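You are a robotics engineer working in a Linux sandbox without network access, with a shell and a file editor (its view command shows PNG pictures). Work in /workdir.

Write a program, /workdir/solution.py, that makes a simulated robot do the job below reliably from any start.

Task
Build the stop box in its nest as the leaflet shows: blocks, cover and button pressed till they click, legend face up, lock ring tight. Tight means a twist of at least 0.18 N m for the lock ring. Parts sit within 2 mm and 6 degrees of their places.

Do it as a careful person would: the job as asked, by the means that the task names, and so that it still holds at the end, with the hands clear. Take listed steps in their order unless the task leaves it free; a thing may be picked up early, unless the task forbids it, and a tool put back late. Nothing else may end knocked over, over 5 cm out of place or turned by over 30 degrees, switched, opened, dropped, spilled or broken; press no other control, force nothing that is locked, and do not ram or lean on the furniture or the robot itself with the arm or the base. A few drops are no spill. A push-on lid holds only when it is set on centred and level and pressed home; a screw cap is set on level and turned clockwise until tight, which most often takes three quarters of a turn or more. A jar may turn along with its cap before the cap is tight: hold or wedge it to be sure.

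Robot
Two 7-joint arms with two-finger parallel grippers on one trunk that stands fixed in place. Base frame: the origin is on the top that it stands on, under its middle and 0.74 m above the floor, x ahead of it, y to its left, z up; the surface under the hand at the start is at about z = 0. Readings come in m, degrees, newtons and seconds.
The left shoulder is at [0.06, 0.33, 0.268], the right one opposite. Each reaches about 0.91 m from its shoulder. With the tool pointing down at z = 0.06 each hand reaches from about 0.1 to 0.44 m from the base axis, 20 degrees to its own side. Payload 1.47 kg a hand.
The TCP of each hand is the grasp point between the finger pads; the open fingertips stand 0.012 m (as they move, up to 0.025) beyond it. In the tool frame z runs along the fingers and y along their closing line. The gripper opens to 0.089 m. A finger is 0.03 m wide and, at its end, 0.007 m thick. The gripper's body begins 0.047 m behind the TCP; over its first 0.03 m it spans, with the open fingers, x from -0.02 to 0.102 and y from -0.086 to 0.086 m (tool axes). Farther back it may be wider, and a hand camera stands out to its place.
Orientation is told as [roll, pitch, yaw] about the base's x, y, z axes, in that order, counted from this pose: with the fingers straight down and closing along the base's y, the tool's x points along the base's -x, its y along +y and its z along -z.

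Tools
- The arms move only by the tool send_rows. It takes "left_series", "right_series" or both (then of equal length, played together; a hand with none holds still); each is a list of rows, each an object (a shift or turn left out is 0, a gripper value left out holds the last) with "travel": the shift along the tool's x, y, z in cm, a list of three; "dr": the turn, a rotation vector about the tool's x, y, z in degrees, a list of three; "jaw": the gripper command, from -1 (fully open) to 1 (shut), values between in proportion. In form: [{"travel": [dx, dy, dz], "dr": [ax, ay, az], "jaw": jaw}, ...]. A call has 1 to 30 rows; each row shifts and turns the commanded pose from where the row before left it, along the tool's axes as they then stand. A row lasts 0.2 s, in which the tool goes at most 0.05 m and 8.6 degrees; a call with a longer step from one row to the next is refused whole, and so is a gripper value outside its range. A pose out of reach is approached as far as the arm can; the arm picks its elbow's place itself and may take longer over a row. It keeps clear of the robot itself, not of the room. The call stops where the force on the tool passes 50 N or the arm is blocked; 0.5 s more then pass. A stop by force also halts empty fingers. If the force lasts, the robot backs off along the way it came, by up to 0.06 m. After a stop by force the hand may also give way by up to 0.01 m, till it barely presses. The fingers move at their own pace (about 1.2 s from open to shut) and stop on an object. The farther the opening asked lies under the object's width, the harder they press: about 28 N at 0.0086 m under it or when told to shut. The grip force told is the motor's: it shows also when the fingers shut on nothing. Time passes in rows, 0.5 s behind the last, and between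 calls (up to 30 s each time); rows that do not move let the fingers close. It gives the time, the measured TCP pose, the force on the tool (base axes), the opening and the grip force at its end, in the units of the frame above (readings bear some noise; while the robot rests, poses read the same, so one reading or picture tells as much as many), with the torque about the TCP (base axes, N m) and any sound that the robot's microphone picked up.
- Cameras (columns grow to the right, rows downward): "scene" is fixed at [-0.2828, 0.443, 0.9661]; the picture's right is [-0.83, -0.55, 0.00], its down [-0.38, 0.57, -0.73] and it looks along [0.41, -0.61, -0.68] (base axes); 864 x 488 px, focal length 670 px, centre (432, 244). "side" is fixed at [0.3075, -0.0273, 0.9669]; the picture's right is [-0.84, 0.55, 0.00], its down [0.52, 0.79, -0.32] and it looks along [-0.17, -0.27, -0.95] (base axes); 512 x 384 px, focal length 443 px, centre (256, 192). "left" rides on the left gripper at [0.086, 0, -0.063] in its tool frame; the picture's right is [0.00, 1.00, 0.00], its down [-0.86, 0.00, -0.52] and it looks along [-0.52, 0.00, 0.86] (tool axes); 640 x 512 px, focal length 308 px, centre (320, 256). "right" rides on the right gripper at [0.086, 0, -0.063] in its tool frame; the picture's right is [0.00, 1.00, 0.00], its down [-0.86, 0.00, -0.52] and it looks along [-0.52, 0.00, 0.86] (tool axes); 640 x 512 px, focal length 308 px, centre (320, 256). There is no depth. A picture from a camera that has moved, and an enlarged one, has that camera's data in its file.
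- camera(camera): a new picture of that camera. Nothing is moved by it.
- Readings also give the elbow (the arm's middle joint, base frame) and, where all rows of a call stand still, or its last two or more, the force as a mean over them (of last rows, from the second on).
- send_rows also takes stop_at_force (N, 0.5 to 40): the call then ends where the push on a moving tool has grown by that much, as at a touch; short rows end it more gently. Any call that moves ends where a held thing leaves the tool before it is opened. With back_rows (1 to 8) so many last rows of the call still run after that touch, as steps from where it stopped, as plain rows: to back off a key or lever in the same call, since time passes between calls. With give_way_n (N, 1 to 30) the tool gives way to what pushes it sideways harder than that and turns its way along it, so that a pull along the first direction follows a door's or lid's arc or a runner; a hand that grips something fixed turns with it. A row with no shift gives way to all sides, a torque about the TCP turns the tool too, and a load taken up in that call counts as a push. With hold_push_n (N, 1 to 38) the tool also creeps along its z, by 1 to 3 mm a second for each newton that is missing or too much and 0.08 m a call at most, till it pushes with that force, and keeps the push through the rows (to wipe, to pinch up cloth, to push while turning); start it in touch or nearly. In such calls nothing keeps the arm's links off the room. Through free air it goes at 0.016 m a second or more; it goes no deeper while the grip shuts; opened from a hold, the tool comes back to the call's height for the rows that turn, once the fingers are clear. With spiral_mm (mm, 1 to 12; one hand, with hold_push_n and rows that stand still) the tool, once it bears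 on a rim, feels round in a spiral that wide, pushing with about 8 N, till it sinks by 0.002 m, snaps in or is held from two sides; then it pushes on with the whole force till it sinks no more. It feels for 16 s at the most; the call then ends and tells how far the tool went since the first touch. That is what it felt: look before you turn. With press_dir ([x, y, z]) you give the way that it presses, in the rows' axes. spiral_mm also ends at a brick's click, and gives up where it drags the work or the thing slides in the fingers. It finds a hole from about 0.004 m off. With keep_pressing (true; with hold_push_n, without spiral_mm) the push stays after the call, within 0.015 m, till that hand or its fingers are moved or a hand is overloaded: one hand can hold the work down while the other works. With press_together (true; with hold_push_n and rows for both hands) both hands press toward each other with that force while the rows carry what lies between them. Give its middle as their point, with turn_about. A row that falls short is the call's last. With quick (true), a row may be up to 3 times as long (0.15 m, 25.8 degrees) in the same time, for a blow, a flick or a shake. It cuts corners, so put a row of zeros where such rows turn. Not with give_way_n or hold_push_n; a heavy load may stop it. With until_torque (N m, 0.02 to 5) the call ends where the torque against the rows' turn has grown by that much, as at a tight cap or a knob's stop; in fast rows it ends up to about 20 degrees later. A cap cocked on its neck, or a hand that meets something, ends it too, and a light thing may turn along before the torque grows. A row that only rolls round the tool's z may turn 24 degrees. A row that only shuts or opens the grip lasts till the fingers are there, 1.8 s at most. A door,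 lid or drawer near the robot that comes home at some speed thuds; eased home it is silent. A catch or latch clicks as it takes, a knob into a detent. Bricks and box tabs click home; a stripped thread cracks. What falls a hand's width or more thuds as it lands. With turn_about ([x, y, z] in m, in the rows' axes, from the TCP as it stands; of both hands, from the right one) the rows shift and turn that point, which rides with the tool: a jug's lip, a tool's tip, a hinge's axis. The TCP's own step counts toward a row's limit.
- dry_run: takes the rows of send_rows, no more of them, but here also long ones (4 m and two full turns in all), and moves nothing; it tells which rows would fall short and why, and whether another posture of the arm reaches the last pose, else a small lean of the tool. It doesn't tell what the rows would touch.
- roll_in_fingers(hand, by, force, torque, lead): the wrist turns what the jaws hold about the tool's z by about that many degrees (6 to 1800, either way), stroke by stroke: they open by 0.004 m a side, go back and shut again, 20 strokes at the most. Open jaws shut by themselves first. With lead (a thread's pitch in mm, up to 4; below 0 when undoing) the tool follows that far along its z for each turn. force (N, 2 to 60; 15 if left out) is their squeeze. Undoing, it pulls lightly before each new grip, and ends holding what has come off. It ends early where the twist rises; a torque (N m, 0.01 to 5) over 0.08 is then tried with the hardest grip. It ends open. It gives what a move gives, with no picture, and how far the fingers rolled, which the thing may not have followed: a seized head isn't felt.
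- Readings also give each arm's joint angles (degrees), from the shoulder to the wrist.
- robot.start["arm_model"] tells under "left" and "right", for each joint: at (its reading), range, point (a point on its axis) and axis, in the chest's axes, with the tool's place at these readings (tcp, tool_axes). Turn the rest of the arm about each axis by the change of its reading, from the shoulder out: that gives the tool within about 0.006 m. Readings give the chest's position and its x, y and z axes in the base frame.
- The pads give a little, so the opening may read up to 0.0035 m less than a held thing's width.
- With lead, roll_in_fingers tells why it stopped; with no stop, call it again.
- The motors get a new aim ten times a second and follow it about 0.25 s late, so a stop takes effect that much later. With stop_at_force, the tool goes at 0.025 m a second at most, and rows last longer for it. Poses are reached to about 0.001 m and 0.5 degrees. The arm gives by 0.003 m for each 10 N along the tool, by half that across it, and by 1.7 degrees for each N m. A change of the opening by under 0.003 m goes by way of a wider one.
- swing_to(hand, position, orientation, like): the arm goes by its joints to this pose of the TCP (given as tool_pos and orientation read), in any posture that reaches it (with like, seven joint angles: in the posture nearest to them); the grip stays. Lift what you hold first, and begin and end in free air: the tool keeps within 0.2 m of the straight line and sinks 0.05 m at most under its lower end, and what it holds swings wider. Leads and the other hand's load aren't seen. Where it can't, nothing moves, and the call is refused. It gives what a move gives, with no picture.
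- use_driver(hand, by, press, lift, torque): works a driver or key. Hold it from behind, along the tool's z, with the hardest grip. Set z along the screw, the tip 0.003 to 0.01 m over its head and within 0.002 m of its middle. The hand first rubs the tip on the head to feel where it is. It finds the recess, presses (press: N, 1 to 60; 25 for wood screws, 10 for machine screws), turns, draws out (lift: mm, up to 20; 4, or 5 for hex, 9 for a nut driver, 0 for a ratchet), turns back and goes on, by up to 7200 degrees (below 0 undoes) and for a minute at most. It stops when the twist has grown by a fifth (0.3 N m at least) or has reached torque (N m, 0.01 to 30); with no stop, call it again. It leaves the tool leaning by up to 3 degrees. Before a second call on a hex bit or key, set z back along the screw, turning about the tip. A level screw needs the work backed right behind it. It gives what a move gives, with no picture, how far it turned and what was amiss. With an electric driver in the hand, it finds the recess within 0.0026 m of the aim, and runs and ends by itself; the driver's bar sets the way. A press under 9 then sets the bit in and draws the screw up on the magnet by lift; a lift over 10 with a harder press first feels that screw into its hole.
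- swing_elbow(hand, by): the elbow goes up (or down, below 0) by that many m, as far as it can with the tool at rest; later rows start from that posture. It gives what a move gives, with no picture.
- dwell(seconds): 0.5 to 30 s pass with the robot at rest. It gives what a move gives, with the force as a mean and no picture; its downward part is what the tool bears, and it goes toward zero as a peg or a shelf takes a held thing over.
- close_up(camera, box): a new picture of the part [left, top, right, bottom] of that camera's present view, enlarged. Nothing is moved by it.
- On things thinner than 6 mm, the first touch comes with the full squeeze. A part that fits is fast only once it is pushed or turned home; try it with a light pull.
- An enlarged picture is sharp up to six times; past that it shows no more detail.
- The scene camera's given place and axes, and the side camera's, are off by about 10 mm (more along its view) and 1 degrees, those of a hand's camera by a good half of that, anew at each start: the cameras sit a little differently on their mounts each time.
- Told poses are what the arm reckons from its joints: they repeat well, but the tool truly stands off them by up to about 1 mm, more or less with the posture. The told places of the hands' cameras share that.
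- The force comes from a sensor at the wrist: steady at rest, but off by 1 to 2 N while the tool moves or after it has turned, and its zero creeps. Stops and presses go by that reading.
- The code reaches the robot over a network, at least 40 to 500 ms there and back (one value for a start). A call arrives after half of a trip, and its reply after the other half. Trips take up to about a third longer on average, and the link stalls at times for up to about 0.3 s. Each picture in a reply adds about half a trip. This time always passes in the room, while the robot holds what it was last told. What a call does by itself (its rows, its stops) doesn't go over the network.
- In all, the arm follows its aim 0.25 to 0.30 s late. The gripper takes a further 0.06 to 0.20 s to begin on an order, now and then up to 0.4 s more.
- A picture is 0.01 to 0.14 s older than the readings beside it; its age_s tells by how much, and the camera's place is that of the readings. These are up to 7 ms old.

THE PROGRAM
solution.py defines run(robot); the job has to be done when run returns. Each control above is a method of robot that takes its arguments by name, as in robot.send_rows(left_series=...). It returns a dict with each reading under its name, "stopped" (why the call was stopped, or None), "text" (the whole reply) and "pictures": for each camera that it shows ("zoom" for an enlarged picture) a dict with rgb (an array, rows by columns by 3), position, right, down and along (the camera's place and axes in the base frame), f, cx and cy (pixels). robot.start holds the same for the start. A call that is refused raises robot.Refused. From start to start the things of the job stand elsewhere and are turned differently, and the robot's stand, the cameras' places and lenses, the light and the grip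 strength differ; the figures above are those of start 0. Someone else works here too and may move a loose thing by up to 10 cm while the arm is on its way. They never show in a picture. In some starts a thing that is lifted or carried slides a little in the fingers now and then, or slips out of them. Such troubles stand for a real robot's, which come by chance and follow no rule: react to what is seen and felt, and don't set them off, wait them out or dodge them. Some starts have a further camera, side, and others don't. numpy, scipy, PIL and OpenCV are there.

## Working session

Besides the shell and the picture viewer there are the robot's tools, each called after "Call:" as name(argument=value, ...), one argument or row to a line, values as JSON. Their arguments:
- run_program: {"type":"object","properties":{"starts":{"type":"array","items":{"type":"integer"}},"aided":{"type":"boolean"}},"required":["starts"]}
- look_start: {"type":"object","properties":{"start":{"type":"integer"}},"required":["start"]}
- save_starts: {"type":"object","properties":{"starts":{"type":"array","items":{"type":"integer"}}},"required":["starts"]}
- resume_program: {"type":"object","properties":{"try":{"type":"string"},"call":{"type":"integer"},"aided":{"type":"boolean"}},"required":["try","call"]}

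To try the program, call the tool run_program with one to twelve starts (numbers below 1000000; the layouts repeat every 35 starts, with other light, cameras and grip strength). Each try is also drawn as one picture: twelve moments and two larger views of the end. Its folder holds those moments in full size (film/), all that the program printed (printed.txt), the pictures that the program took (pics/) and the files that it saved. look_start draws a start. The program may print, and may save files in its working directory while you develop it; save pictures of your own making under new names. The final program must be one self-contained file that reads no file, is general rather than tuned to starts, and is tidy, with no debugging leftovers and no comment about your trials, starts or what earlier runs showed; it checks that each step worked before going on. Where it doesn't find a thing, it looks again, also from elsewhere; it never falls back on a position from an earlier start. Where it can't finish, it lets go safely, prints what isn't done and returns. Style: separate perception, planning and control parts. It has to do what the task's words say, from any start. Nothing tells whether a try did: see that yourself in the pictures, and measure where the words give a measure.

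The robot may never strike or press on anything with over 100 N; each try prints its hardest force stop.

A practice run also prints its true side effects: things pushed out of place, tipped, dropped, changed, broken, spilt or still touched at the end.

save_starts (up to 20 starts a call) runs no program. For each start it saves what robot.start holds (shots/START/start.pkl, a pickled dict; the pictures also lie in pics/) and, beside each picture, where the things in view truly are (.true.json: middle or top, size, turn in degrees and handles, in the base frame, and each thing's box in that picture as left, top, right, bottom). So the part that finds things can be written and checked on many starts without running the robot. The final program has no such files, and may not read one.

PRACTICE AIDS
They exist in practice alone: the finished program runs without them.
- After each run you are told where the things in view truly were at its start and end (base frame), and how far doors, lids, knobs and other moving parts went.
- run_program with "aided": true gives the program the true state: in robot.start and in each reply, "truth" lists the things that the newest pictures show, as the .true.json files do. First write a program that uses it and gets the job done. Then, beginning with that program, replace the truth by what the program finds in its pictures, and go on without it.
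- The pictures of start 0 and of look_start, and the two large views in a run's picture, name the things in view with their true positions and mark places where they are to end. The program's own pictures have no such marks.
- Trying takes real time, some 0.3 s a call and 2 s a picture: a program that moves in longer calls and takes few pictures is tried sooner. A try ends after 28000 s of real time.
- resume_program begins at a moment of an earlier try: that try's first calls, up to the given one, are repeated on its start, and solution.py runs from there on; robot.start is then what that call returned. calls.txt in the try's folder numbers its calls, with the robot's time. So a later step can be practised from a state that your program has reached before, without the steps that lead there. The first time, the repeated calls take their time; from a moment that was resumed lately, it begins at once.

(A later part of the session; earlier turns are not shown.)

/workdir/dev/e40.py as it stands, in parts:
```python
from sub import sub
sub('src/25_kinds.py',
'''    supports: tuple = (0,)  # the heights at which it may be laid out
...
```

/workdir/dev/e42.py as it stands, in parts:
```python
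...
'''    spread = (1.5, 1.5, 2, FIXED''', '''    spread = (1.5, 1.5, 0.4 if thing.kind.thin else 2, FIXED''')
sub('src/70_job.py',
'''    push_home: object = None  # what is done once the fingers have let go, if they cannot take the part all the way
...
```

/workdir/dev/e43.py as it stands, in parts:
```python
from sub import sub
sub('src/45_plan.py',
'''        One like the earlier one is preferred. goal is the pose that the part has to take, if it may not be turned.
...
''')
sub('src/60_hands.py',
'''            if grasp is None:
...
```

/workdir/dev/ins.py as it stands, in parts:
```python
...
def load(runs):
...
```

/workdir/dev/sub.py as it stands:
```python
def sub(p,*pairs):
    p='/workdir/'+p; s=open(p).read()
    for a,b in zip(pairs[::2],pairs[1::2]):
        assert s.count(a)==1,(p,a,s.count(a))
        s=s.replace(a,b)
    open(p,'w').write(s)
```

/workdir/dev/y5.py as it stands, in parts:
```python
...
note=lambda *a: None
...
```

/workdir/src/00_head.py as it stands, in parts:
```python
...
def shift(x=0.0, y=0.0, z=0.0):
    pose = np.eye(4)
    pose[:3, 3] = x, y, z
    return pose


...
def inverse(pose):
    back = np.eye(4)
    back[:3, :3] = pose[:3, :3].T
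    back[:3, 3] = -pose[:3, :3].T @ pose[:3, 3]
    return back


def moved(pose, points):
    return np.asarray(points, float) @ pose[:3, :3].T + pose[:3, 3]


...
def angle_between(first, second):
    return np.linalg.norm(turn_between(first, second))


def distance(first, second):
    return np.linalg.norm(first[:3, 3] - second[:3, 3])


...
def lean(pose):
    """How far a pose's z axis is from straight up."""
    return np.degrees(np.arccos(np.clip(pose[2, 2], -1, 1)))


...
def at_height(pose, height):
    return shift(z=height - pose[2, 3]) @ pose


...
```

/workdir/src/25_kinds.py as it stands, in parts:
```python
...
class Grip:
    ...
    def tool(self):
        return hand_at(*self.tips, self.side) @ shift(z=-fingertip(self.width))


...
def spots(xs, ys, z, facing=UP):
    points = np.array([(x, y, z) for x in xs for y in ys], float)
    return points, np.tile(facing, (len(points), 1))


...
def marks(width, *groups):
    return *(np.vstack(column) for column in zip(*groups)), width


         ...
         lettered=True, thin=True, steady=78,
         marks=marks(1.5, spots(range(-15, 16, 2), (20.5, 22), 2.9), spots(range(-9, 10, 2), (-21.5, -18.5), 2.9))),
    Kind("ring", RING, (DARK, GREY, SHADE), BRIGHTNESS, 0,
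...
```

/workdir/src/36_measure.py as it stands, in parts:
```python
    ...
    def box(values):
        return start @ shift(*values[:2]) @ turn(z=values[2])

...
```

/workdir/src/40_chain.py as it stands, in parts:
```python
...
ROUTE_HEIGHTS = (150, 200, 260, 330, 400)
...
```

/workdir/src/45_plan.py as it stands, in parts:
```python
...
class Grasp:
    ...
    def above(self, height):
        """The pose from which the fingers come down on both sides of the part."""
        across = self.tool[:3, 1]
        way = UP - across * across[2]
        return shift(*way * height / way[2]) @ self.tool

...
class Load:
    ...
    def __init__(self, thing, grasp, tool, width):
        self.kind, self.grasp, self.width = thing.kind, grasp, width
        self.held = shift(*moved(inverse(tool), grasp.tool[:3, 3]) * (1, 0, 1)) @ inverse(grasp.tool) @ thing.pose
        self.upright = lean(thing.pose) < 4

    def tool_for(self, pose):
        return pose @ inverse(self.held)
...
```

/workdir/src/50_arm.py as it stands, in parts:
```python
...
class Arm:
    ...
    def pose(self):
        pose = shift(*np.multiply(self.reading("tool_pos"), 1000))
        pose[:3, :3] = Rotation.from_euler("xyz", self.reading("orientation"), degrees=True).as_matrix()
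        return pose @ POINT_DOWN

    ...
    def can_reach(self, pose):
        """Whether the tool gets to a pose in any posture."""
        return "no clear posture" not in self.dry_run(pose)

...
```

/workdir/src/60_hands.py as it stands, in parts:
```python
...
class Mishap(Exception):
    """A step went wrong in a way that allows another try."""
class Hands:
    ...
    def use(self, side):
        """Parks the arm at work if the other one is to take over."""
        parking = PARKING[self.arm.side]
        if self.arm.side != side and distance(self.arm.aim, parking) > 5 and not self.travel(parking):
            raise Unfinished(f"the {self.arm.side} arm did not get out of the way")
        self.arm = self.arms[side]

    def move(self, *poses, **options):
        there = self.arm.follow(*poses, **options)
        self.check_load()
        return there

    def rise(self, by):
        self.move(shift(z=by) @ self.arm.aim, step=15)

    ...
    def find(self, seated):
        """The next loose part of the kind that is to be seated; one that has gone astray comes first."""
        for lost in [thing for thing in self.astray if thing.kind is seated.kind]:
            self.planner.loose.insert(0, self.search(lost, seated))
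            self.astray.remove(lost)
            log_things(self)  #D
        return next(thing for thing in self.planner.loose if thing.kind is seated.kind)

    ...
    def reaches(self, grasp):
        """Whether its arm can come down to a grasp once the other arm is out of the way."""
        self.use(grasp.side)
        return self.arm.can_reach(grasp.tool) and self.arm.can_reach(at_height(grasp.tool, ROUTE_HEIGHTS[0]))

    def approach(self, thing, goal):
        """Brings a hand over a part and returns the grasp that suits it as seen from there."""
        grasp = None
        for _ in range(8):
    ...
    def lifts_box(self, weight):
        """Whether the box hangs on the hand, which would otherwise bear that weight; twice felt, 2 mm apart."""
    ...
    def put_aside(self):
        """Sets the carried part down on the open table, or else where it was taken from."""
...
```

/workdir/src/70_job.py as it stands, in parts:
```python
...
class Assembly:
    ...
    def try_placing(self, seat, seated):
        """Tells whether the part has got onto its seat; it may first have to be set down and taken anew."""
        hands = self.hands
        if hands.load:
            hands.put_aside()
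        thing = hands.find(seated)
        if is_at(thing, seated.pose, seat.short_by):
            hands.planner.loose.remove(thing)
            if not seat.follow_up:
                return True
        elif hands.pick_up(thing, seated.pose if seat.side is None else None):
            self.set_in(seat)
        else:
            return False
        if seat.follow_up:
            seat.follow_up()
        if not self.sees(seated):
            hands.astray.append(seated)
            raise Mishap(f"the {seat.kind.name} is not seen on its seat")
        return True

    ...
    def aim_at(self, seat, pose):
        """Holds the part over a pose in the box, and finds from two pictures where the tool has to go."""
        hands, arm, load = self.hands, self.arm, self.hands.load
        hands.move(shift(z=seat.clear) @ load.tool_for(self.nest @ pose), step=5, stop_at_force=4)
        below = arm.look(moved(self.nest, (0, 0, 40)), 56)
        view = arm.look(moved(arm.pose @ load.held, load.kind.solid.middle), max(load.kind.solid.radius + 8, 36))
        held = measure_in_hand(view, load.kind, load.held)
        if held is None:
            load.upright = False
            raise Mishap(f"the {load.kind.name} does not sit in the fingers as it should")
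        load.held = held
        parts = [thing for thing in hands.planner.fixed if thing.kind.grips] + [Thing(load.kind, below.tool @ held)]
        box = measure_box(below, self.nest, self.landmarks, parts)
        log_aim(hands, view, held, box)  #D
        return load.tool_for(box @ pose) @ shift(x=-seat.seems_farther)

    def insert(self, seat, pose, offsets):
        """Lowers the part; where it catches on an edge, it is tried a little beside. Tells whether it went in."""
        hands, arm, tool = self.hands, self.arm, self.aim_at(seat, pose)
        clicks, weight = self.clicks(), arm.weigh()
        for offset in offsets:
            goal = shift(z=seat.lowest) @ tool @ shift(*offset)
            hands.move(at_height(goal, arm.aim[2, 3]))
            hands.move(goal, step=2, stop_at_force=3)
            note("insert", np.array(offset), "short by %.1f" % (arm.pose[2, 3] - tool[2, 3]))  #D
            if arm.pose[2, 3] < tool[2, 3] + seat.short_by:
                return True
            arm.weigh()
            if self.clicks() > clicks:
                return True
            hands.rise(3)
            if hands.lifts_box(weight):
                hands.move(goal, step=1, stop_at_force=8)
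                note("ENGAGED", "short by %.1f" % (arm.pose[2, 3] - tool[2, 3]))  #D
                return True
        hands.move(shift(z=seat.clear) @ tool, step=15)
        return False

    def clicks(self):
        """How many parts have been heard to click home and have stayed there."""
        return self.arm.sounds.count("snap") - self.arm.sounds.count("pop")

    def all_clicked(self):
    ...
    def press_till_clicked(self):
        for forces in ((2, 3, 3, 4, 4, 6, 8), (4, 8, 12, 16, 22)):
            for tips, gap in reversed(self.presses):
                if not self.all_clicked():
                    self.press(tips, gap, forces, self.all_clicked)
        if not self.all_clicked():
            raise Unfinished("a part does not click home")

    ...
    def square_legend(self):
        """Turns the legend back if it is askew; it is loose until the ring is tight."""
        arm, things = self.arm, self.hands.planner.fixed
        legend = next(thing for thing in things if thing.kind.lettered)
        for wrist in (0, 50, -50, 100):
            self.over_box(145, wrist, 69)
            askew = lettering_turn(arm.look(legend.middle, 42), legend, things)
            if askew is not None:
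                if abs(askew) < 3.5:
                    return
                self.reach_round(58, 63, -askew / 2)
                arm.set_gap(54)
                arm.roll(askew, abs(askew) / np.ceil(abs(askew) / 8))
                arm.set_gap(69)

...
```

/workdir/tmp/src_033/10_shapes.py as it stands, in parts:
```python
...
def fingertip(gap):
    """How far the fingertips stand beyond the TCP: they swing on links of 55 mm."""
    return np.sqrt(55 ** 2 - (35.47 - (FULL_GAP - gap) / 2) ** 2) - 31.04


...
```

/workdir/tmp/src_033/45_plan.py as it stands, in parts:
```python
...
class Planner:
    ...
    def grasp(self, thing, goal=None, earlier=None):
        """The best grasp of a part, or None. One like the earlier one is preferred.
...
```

```bash
cd /workdir; cat src/36_measure.py src/37_locate.py; cat dev/log.py dev/build.sh dev/sub.py
```

```text
# ======================================================================================
# Perception: exact poses from close views
# ======================================================================================

def calibrate(camera, nest, near, far):
    """Finds how the camera sits on the hand, from views of the nest with the hand turned both ways.

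    Returns the pose of the nest, with x toward the slot of the base, and the share of edges met.
    """
    def mount(values):
        return CAMERA_MOUNT @ motion(values[:6])

    def plate(values):
        return nest @ shift(*values[6:8]) @ turn(z=values[8])

    def base(values):
        return plate(values) @ shift(*values[9:11]) @ turn(z=values[11])

    def sights(views, solid, place, channels, **options):
        return [Sight(view, solid, lambda values, tool=view.tool: inverse(tool @ mount(values)) @ place(values),
                      channels, **options) for view in views]

    spread, values = (5, 5, 8, 0.5, 0.5, 0.5, 15, 15, 5, 0.5, 0.5, 0.5), None
    outlines = sights(near, NEST, plate, HUE) + sights(far, NEST, plate, HUE, slack=2.0)
    for reach in (15, 12, 10, 8, 6, 4, 3, 2, 1.2, 1, 0.7, 0.5, 0.5):
        rims = sights(near, RIM, base, BRIGHTNESS) if reach < 1.5 else []
        values, shares = fit_edges(outlines + rims, spread, [reach], values)
        camera.mount = mount(values)

    def slot_edges(pose):
        seen = [(view, view.edges(SLOT, pose)) for view in near]
        return sum(np.minimum(edge_strengths(view, edges, np.arange(-2, 2.1, 0.5), BRIGHTNESS).max(1), 15).sum()
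                   for view, edges in seen if len(edges.points))

    side = max((turn(z=angle) for angle in (0, 90, 180, 270)), key=lambda side: slot_edges(base(values) @ side))
    camera.debug = values, sorted(slot_edges(base(values) @ turn(z=a)) for a in (0, 90, 180, 270))  #D
    return plate(values) @ side, np.mean(shares[:len(near)])


FIXED = 0.01


def table_spread(kind, pose):
    """How far a fit may move a thing that lies on the table."""
    return 2, 2, FIXED, FIXED, FIXED, 6 if kind.period_at(pose) else FIXED


def fit_pose(view, kind, pose, spread, reaches, frame=None, screens=()):
    """Moves a thing till its edges fit a view; returns the share of them that were met, and its pose.

    spread is how far it is expected to shift along the axes of a frame and to turn about them.
    """
    frame = shift(*moved(pose, kind.solid.middle)) if frame is None else frame
    back, rest = inverse(view.pose) @ frame, inverse(frame) @ pose
    sight = Sight(view, kind.solid, lambda values: back @ motion(values) @ rest, kind.channels, screens)
    values, shares = fit_edges([sight], spread, reaches)
    note("fit", kind.name, values, round(shares[0], 2))  #D
    return shares[0], frame @ motion(values) @ rest


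def edge_contrasts(view, thing, shifts, step, screens=()):
    """For each shift of a thing and each point of its edges: the change of colour over a step (mm) to both sides."""
    edges = view.edges(thing.kind.solid, thing.pose, screens)
    if not len(edges.points):
        return np.zeros((len(shifts), 1))
    pixels = view.project(moved(thing.pose, edges.points) + shifts[:, None])
    across = step * view.scale(thing.middle) * edges.normals
    change = sample(view.smooth, pixels + across) - sample(view.smooth, pixels - across)
    return np.sqrt(np.minimum(np.linalg.norm(change @ thing.kind.channels.T, axis=2), 50))


def level_shifts(reach, count):
    return np.mgrid[-reach:reach:count * 1j, -reach:reach:count * 1j, :1].reshape(3, -1).T


def snap_to_edges(view, kind, pose):
    """Shifts and turns a thing on the table to where its edges meet the strongest ones of the picture."""
    middle, shifts, options = moved(pose, kind.solid.middle), level_shifts(9, 19), []
    for angle in range(0, kind.period_at(pose) or 1, 5):
        turned = shift(*middle) @ turn(z=angle) @ shift(*-middle) @ pose
        scores = edge_contrasts(view, Thing(kind, turned), shifts, 0.7).mean(1)
        options.append((scores.max(), shift(*shifts[scores.argmax()]) @ turned))
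    return max(options, key=SCORE)[1]


def measure_on_table(view, thing):
    """The exact pose of a thing that lies about where it was last seen, or None if it does not."""
    kind = thing.kind
    score, pose = settle([view], kind, thing.pose)
    note("settle", kind.name, round(score, 2), pose[:2, 3] - thing.pose[:2, 3])  #D
    if score < LEAST_MATCH:
        return None
    share, pose = fit_pose(view, kind, snap_to_edges(view, kind, pose), table_spread(kind, pose), (1.5, 1, 0.7, 0.5))
    return pose if share > 0.4 else None


def measure_in_hand(view, kind, held):
    """The pose of a held part in the tool's frame; it may have slid and swung between the pads."""
    pads = view.tool @ shift(z=fingertip(view.gap) - 6)
    share, pose = 0, None
    for across, along, swing, reaches in ((0.1, 1, 0.25, (1.5,)), (0.2, 4, 1, (5, 3, 2)), (6, 8, 10, (8, 6, 4, 3, 2))):
        if share < 0.85:
            spread = across, 0.3, along, 0.25, swing, 0.25
            fit = fit_pose(view, kind, view.tool @ held, spread, (*reaches, 1.2, 0.7, 0.4), pads)
            share, pose = fit if fit[0] > share + 0.1 else (share, pose)
    return inverse(view.tool) @ pose if share > 0.35 else None


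def measure_box(view, nest, landmarks, things):
    """The pose of the box, which has a little play in its nest, from the edges of its landmarks.

    The landmarks, and the things that may hide them, are given as they stand when the box is centred.
    """
    shifts = level_shifts(3.3, 23)
    contrasts = np.hstack([edge_contrasts(view, mark, shifts, 0.4, screens(things, mark)) for mark in landmarks])
    start = shift(*shifts[np.argmax(contrasts.mean(1) - 0.03 * (shifts ** 2).sum(1))]) @ nest

    def box(values):
        return start @ shift(*values[:2]) @ turn(z=values[2])

    def place(mark, values):
        return inverse(view.pose) @ box(values) @ inverse(nest) @ mark.pose

    sights = [Sight(view, mark.kind.solid, partial(place, mark), mark.kind.channels, screens(things, mark))
              for mark in landmarks]
    values, shares = fit_edges(sights, (0.6, 0.6, 0.6), (0.8, 0.6, 0.4))
    note("box", view.tool[:3, :3].T @ (box(values) - nest)[:3, 3], "yaw %.1f" % values[2], np.array(shares))  #D
    return box(values) if max(shares) > 0.45 else nest


def screens(things, but):
    """The solids that may hide a thing."""
    return [(thing.kind.solid, thing.pose) for thing in things
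            if thing.kind is not but.kind or distance(thing.pose, but.pose) > 8]


def is_at(thing, pose, proud=5):
    """Whether a part is at a place, or at most so proud of it, as nearly as pictures tell."""
    offset, period = inverse(pose) @ thing.pose, thing.kind.period
    return np.hypot(*offset[:2, 3]) < 2.5 and -5 < offset[2, 3] < max(proud, 5) and lean(offset) < 6 \
        and not (period and abs(wrap(heading(offset), period)) > 6)


def fit_on_seat(view, thing, things):
    spread = (1.5, 1.5, 0.4 if thing.kind.thin else 2, FIXED, FIXED, 2 if thing.kind.period else FIXED)
    return fit_pose(view, thing.kind, thing.pose, spread, (2, 1.2, 0.7, 0.4), screens=screens(things, thing))


def sits_there(view, thing, things):
    """Whether a view shows a part at its place among other things, with any lettering on top."""
    share, pose = fit_on_seat(view, thing, things)
    blank = thing.kind.lettered and read_marks([view], thing.kind, pose)[0] < -0.22
    return share > 0.45 and not blank and is_at(Thing(thing.kind, pose), thing.pose)


def lettering_turn(view, thing, things):
    """How far a seated part's lettering is turned from where it should be; None if the view does not show it."""
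    seen, pose = read_marks([view], thing.kind, fit_on_seat(view, thing, things)[1])
    note("lettering", seen, heading(pose))  #D
    return heading(inverse(thing.pose) @ pose) if seen > 0.1 else None


# ======================================================================================
# Perception: parts that have fallen or been moved, and may lie any way up
# ======================================================================================

def evidence(view, kind, known):
    """The pixels of a kind's colour: those of no known thing, the others, and how the rest speaks against it."""
    coloured, (covered, taken) = view.colours == kind.colours[0], np.zeros((2, *view.colours.shape), bool)
    for thing in known:
        if view.inside(view.project(thing.middle), -200):
            shape = grown(view.silhouette(thing.kind.solid, thing.pose), 2.5 * view.scale(thing.middle))
            covered |= shape
            if thing.kind.colours[:1] == kind.colours[:1]:
                taken |= shape
    own = coloured & ~taken
    if GREY in kind.colours:
        own |= (view.colours == GREY) & ~covered & grown(ndimage.binary_opening(own), 5 * view.focal / view.pose[2, 3])
    unsure = covered | np.isin(view.colours, (*kind.colours, SHADE, DARK))
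    return own, coloured & taken, np.where(own | coloured | (view.colours == HIDDEN), 0, np.where(unsure, 0.4, 1))


def strays(views, kind, known):
    """Points at which two or more views show a patch of a kind's colour, each with how plainly they do."""
    masks, radius = [evidence(view, kind, known)[0] for view in views], kind.solid.radius
    fills = [ndimage.uniform_filter(mask * np.float32(1), int(1.5 * radius * view.focal / view.pose[2, 3]))
             for view, mask in zip(views, masks)]
    for view, mask in zip(views, masks):
        _, _, boxes, middles = cv2.connectedComponentsWithStats(closed(mask, 2).view(np.uint8))
        for (_, _, width, height, area), pixel in zip(boxes[1:], middles[1:]):
            points = np.array([view.on_level(pixel, level) for level in range(3, 110, 4)])
            across = 2 * radius * view.scale(points[0])
            if 0.25 < max(width, height) / across < 2 and area > max(0.025 * across ** 2, 15):
                agreed = sum((sample(fill, other.project(points)[None])[0] * other.inside(other.project(points))
                              for other, fill in zip(views, fills) if other is not view), np.zeros(len(points)))
                if agreed.max() > 0.06:
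                    yield agreed.max() * min(area / across ** 2, 0.25), points[agreed.argmax()]


class Cutout:
    """A small copy of the evidence that a view gives round a point."""
    RADIUS, SIZE = 22, 80

    def __init__(self, view, kind, point, known):
        self.view, self.kind = view, kind
        self.zoom = self.RADIUS / (view.scale(point) * kind.solid.radius)
        self.corner = view.project(point) * self.zoom - self.SIZE / 2
        self.own, self.taken, self.against = (
            cv2.warpAffine(ndimage.uniform_filter(layer.astype(np.float32), 3), np.c_[self.zoom * np.eye(2), -self.corner],
                           (self.SIZE, self.SIZE)) for layer in evidence(view, kind, known))
        grid, middle = np.mgrid[:self.SIZE, :self.SIZE][::-1].T.swapaxes(0, 1), np.full(2, self.SIZE / 2)
        for _ in range(6):
            near = self.own * (np.linalg.norm(grid - middle, axis=2) < 1.2 * self.RADIUS)
            middle = (np.tensordot(near, grid) + middle) / (near.sum() + 1)
        self.own, self.middle = near, (middle + self.corner) / self.zoom

    def overlap(self, pose):
        shape = self.view.silhouette(self.kind.solid, pose, self.corner, self.own.shape, self.zoom)
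        taken = self.taken[shape].sum()
        return (self.own[shape].sum() + 0.45 * taken) / (self.own.sum() + taken + self.against[shape].sum() + 20)


def crossing(cutouts, near):
    """The point nearest to the lines of sight through the middles of the patches."""
    weights, target = 0.01 * np.eye(3), 0.01 * np.asarray(near)
    for cutout in cutouts:
        eye = cutout.view.pose[:3, 3]
        ray = cutout.view.on_level(cutout.middle, 0) - eye
        across = np.eye(3) - np.outer(ray, ray) / (ray @ ray)
        weights, target = weights + across, target + across @ eye
    return np.linalg.solve(weights, target)


def attitudes(kind):
    """Turns that bring a shape into every attitude, about 16 degrees apart."""
    for index in range(80 if kind.period else 160):
        leant = turn(z=137.5 * index) @ turn(y=np.degrees(np.arccos(1 - (index + 0.5) / 80)))
        yield from (leant @ turn(z=spin) for spin in range(0, kind.period or 1, 15))


def outline_poses(views, kind, point, known):
    """The few poses whose silhouettes agree best with the views, and a function that rates a pose by that."""
    for _ in range(2):
        cutouts = [Cutout(view, kind, point, known) for view in views]
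        point = crossing(cutouts, point)
    centre = shift(*kind.solid.cloud[len(kind.solid.corners):].mean(0))

    def rate(pose):
        return np.mean([cutout.overlap(pose) for cutout in cutouts])

    def climb(pose):
        best = rate(pose)
        for step in (3, 1.5, 0.7):
            for move in np.tile(np.vstack([np.eye(6), -np.eye(6)]) * step * (1, 1, 1, 3, 3, 3), (3, 1)):
                nearby = pose @ centre @ motion(move) @ inverse(centre)
                score = rate(nearby)
                best, pose = (score, nearby) if score > best else (best, pose)
        return pose

    starts = []
    for pose in sorted((shift(*point) @ turned @ inverse(centre) for turned in attitudes(kind)), key=rate, reverse=True):
        if len(starts) < 8 and not any(kind.turn_between(pose, other) < 25 for other in starts):
            starts.append(pose)
    return sorted(map(climb, starts), key=rate, reverse=True)[:3], rate


def fit_in_views(views, kind, pose, screens, free):
    """Fits a thing to the edges of several views, free in all directions or only on the table."""
    middle = moved(pose, kind.solid.middle)
    frame = pose @ shift(*kind.solid.middle) if free else shift(*middle)
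    spread = (2, 2, 2, 6, 6, 6 if kind.period else FIXED) if free else table_spread(kind, pose)

    def place(values):
        return frame @ motion(values) @ inverse(frame) @ pose

    sights = [Sight(view, kind.solid, lambda values, back=inverse(view.pose): back @ place(values), kind.channels,
                    screens, slack=0.3) for view in views]
    values, shares = fit_edges(sights, spread, (2.5, 2, 1.5, 1, 0.7))
    return np.mean(shares), place(values)


def laid_flat(kind, pose):
    """The nearest pose that lies on the table with one of its axes straight up."""
    axis = pose[:3, np.abs(pose[2, :3]).argmax()]
    righting = np.eye(4)
    righting[:3, :3] = Rotation.align_vectors([UP], [axis * np.sign(axis[2])])[0].as_matrix()
    middle = moved(pose, kind.solid.middle)
    pose = shift(*middle) @ righting @ shift(*-middle) @ pose
    return stood(pose) if lean(pose) < 1 else shift(z=-moved(pose, kind.solid.corners)[:, 2].min()) @ pose


def perches(seat):
    """Poses of a part that has dropped onto its seat, or hangs level or askew on what stands there."""
    askew = [turn(x=x, y=y) for x, y in ((18, 0), (-18, 0), (0, 18), (0, -18))]
    return [seat, shift(z=7) @ seat, shift(z=14) @ seat] + [shift(z=10) @ seat @ turned for turned in askew]


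def darkness(view, width):
    """How much each pixel looks like part of a dark mark that many pixels wide; with no width, like black plastic."""
    if not width:
        return np.select([view.colours == colour for colour in (DARK, GREY, SHADE)], [1, 0.7, 0.4]).astype(np.float32)
    depth = ndimage.black_tophat(np.log(view.smooth.max(2) + 8), int(1.5 * width) + 3)
    return np.minimum(ndimage.maximum_filter(depth, 4) / 0.4, 1)


def marks_seen(views, kind, poses):
    """For each pose, how dark the views are where its marks would show; 0 if they would be hidden."""
    points, normals, width = kind.marks
    totals = np.zeros(len(poses))
    for view in views:
        dark = darkness(view, width * view.scale(poses[0][:3, 3]))
        for index, pose in enumerate(poses):
            eye = moved(inverse(pose), view.pose[:3, 3])
            sight = (eye - points) / np.linalg.norm(eye - points, axis=1, keepdims=True)
            seen = ((sight * normals).sum(1) > 0.2) & ~kind.solid.crossed(points, eye)[0]
            totals[index] += np.mean(seen * (sample(dark, view.project(moved(pose, points))[None])[0] - 0.4))
    return totals / len(views)


def read_marks(views, kind, pose):
    """How plainly the views show a part's marks, and its pose with any lettering turned as they show it."""
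    turned = [pose @ turn(z=angle) for angle in range(360 if kind.lettered else 1)]
    seen = marks_seen(views, kind, turned)
    best = ndimage.gaussian_filter1d(seen, 3, mode="wrap").argmax()
    note("   marks %.2f lean %.0f" % (seen.max(), lean(pose)))  #D
    return seen.max(), turned[best]


def locate(views, kind, point, known, guesses):
    """How well several close views show a part at about a point, from 0 to 2, and that part.

    guesses are poses that it may have; a part without marks is taken to be the same way up as in the first.
    """
    if len(views) < 2:
        return 0, None
    point = max(strays(views, kind, known), default=(0, point),
                key=lambda stray: stray[0] / (20 + apart(stray[1], point)))[1]
    poses, rate = outline_poses(views, kind, point, known)
    hiding = [(thing.kind.solid, thing.pose) for thing in known]

    def fitted(pose, free=True):
        share, pose = fit_in_views(views, kind, pose, hiding, free)
        sunk = max(-1.5 - moved(pose, kind.solid.corners)[:, 2].min(), 0)
        note("   option share %.2f iou %.2f sunk %.1f lean %.0f" % (share, rate(pose), sunk, lean(pose)))  #D
        return share + rate(pose) - 0.05 * sunk, pose

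    def with_marks(score, pose):
        if not kind.marks:
            return pose[:3, 2] @ guesses[0][:3, 2], pose
        seen, pose = read_marks(views, kind, pose)
        return score + 1.2 * seen, pose

    def best_fit(starts, free):
        """The best fit from some starts, and its pose turned the way up that the marks tell."""
        best = max((fitted(pose, free) for pose in starts), key=SCORE)
        best = max(best, fitted(best[1], free), key=SCORE)
        flipped = fitted(best[1] @ kind.flip if free else laid_flat(kind, best[1] @ kind.flip), free)
        return max(best[0], flipped[0]), max(with_marks(*best), with_marks(*flipped), key=SCORE)[1]

    starts = [*(pose @ roll for pose in poses for roll in kind.rolls), *guesses]
    score, pose = best_fit(starts, free=True)
    flat_score, flat = best_fit([laid_flat(kind, start) for start in (pose, *starts[::3])], free=False)
    note("locate", kind.name, "%.2f flat %.2f" % (score, flat_score), moved(pose, kind.solid.middle), "lean %.1f %.1f" % (lean(pose), lean(flat)))  #D
    if flat_score > score - (0.3 if kind.turn_between(flat, pose) < 20 else 0.05):
        return max(score, flat_score), Thing(kind, flat, exact=lean(flat) > 1)
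    return score, Thing(kind, pose, exact=True)



import pickle, time, traceback
np.set_printoptions(precision=2, suppress=True, linewidth=200)
LOG = open("log.txt", "w"); VIEWS = []; T0 = time.time()
def vec(T): return np.r_[T[:3, 3], heading(T)]
def note(*words): print(*words, file=LOG, flush=True)
def log_call(arm, control, arguments, reply):
    if control in ("camera", "close_up"): return
    extra = [l[:110] for l in reply["text"].split("\n") if l.startswith(("heard", "stopped"))]
    rows = arguments.get(arm.side + "_series", [])
    note("   ", reply["t"], arm.side[0], control[:5], len(rows), vec(arm.pose), "F", np.array(arm.reading("contact_force")), "tz", arm.twist,
         "gap %.1f" % arm.gap, arm.reading("grip_force"), "J", np.round(arm.reading("joint angles")).astype(int)[[1, 2, 3, 6]], *extra)
def log_view(arm, picture, tool):
    note("view", len(VIEWS))
    VIEWS.append(dict(f=picture["f"], cx=picture["cx"], cy=picture["cy"], tool=tool, gap=arm.gap, side=arm.side, mount=arm.camera.mount,
                      tint=(arm.camera.table_tint, arm.camera.contrast), truth=arm.readings.get("truth")))
    pickle.dump(VIEWS, open("views.pkl", "wb"))
def log_things(hands):
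    for t in hands.planner.loose: note("thing", t.kind.name, vec(t.pose), round(getattr(t, "score", 0), 2))
def log_truth(hands, kind, pose):
    key = {"red block": "red contact", "green block": "green contact", "cover": "box cover", "ring": "lock ring"}.get(kind.name, kind.name)
    c = moved(pose, kind.solid.middle); VIEWS[-1].setdefault("items", []).append((kind.name, pose)); pickle.dump(VIEWS, open("views.pkl", "wb"))
    ts = [t for t in hands.arm.readings.get("truth") or [] if key in t["name"]]
    if ts:
        t = min(ts, key=lambda t: np.linalg.norm(np.multiply(t["centre"], 1000) - c))
        note("truth", kind.name, "err", c - np.multiply(t["centre"], 1000), "yaw %.1f" % wrap(heading(pose) - t["yaw"], kind.period or 360), "tilt", t["tilt"], "lean %.1f" % lean(pose), t["foot_top_z"])
_run = run
def run(robot):
    try: _run(robot)
    except Exception: note(traceback.format_exc()); raise
    finally: note("real time %.0f" % (time.time() - T0))
def log_aim(hands, view, held, box):
    kind = hands.load.kind; log_truth(hands, kind, view.tool @ held)
    truth = hands.arm.readings.get("truth") or []
    key = {"red block": "red contact", "green block": "green contact", "cover": "box cover", "ring": "lock ring"}.get(kind.name, kind.name)
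    c = moved(view.tool @ held, kind.solid.middle); R = view.tool[:3, :3].T
    ts = [np.multiply(t["centre"], 1000) for t in truth if key in t["name"]]
    bs = [np.multiply(t["centre"], 1000) for t in truth if "box base" in t["name"]]
    if ts and bs:
        e = c - min(ts, key=lambda t: np.linalg.norm(t - c)); b = box[:3, 3] - bs[0]
        note("AIMERR", kind.name, "part", R @ e, "box", (R @ b)[:2], "rel", (R @ (b - e))[:2])
#!/bin/bash
# build.sh [final | tail.py]
cd /workdir
if [ "$1" = final ]; then cat src/[0-9]*.py | grep -v '  #D$' > solution.py; else cat src/[0-9]*.py dev/log.py $1 > solution.py; fi
python3 -m py_compile solution.py
def sub(p,*pairs):
    p='/workdir/'+p; s=open(p).read()
    for a,b in zip(pairs[::2],pairs[1::2]):
        assert s.count(a)==1,(p,a,s.count(a))
        s=s.replace(a,b)
    open(p,'w').write(s)
```

```bash
cd /workdir/dev; cat > e44.py <<'EOF'
from sub import sub
sub('src/60_hands.py',
'''        self.use(grasp.side)
        return self.arm.can_reach(grasp.tool) and self.arm.can_reach(at_height(grasp.tool, ROUTE_HEIGHTS[0]))
''','''        self.use(grasp.side)
        arm = self.arm
        if distance(arm.aim, grasp.above(self.HOVER)) < 15:
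            return arm.can_reach(grasp.tool)
        return arm.can_reach(grasp.tool) and arm.can_reach(at_height(grasp.tool, ROUTE_HEIGHTS[0]))
''')
sub('src/45_plan.py',
'''        self.upright = lean(thing.pose) < 4

    def tool_for''','''        self.as_taken = self.held
        self.upright = lean(thing.pose) < 4

    @property
    def askew(self):
        """Whether the part has swung or slid so far that the fingers would not fit beside it in the box."""
        slide = moved(self.held @ inverse(self.as_taken), (0, 0, fingertip(self.width) - 6))
        return angle_between(self.held, self.as_taken) > 8 or abs(slide[0]) > 3.5

    def tool_for''')
sub('src/70_job.py',
'''            hands.put_aside()
        thing = hands.find(seated)''','''            hands.put_aside()
        self.press_till_clicked()
        thing = hands.find(seated)''',
'''        if held is None:
            load.upright = False
            raise Mishap(f"the {load.kind.name} does not sit in the fingers as it should")
        load.held = held
''','''        if held is None:
            load.upright = False
        else:
            load.held = held
        if held is None or load.askew:
            raise Mishap(f"the {load.kind.name} does not sit in the fingers as it should")
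''',
'''            hands.rise(3)
            if hands.lifts_box(weight):
                hands.move(goal, step=1, stop_at_force=8)
                note("ENGAGED", "short by %.1f" % (arm.pose[2, 3] - tool[2, 3]))  #D
                return True
        hands.move(shift(z=seat.clear) @ tool, step=15)
        return False
''','''            hands.rise(3)
            if hands.lifts_box(weight):
                hands.move(goal, step=1, stop_at_force=8)
                note("ENGAGED", "short by %.1f" % (arm.pose[2, 3] - tool[2, 3]))  #D
                return True
            if self.clicks() < clicks:
                break
        hands.move(shift(z=seat.clear) @ tool, step=15)
        if self.clicks() < clicks:
            raise Mishap("an earlier part has sprung out")
        return False
''',
'abs(askew) < 3.5','abs(askew) < 3')
sub('src/36_measure.py','np.hypot(*offset[:2, 3]) < 2.5','np.hypot(*offset[:2, 3]) < 3.5')
sub('src/25_kinds.py',
'''marks=marks(1.5, spots(range(-15, 16, 2), (20.5, 22), 2.9), spots(range(-9, 10, 2), (-21.5, -18.5), 2.9))),''',
'''marks=marks(1.5, spots(np.arange(-15.5, 15, 2), (20.5, 22), 2.9),
                     spots(np.arange(-8.5, 10, 2), (-21.5, -18.5), 2.9))),''')
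EOF
PYTHONPATH=.:$PYTHONPATH python3 e44.py && ./build.sh; cd ..; grep -h "^fit \(red\|green\|gland\|cover\|legend\|ring\|button\)" runs/038*/log.txt | head -5; cat dev/y5.py; ls runs | tail -30
```

```text
fit red block [ 0.4   0.07 -0.    0.   -0.   -0.36] 1.0
fit red block [-0.02  0.08 -0.32 -0.19 -0.09  0.02] 0.99
fit red block [-0.77 -1.39  0.04 -0.    0.   -0.05] 0.96
fit green block [-0.26 -0.41  0.   -0.    0.   -0.76] 1.0
fit green block [-0.33 -0.19 -0.   -0.    0.    0.22] 1.0
from devlib import *
import re
note=lambda *a: None
k=KINDS['legend']; R={}
A=np.arange(-20,20.1,.5)
rows=[]
def M(a,b): return marks(1.5, spots(np.arange(-15, 16, 2)+a, (20.5, 22), 2.9), spots(np.arange(-9, 10, 2)+b, (-21.5, -18.5), 2.9))
opts=[(0,0),(.5,0),(-.5,0),(0,.5),(0,-.5),(-.5,.5),(.5,-.5)]
for run in sorted(os.path.basename(p) for p in glob.glob('/workdir/runs/03[458]_*')):
    if not os.path.exists(f'/workdir/runs/{run}/views.pkl'): continue
    L=open(f'/workdir/runs/{run}/log.txt').read().split('\n'); V,get=run_views(run); vi=None
    for l in L:
        if l.startswith('view '): vi=int(l.split()[1])
        if l.startswith('lettering'):
            x=V[vi]; tr=[t for t in x['truth'] or [] if 'legend' in t['name']]
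            seats=[P for y in V[:vi] for n,P in y.get('items',[]) if n=='legend' and abs(P[2,3]-62)<.01]
            if not tr or not seats: continue
            T=seats[-1]; v=get(vi); ring=[(RING,T@shift(z=12))]
            out=[]
            sh,Q=fit_pose(v,k,T,(1.5,1.5,2,FIXED,FIXED,FIXED),(2,1.2,.7,.4),screens=ring)
            for o in opts:
                k.marks=M(*o)
                m=marks_seen([v],k,[Q@turn(z=a) for a in A])
                out.append(heading(Q)+A[ndimage.gaussian_filter1d(m,6,mode='nearest').argmax()]-tr[0]['yaw'])
            rows.append(out)
rows=np.array(rows); print(len(rows),opts); print(rows.mean(0),rows.std(0),rows.min(0),rows.max(0),sep='\n')
034_start66
035_start103
035_start17
035_start31
035_start73
035_start81
035_start84
035_start85
035_start86
035_start89
035_start90
035_start93
035_start97
036_start86
037_start31
037_start81
037_start84
037_start97
038_start66
038_start67
038_start69
038_start71
038_start72
038_start73
038_start75
038_start80
038_start81
038_start86
038_start88
038_start97
```

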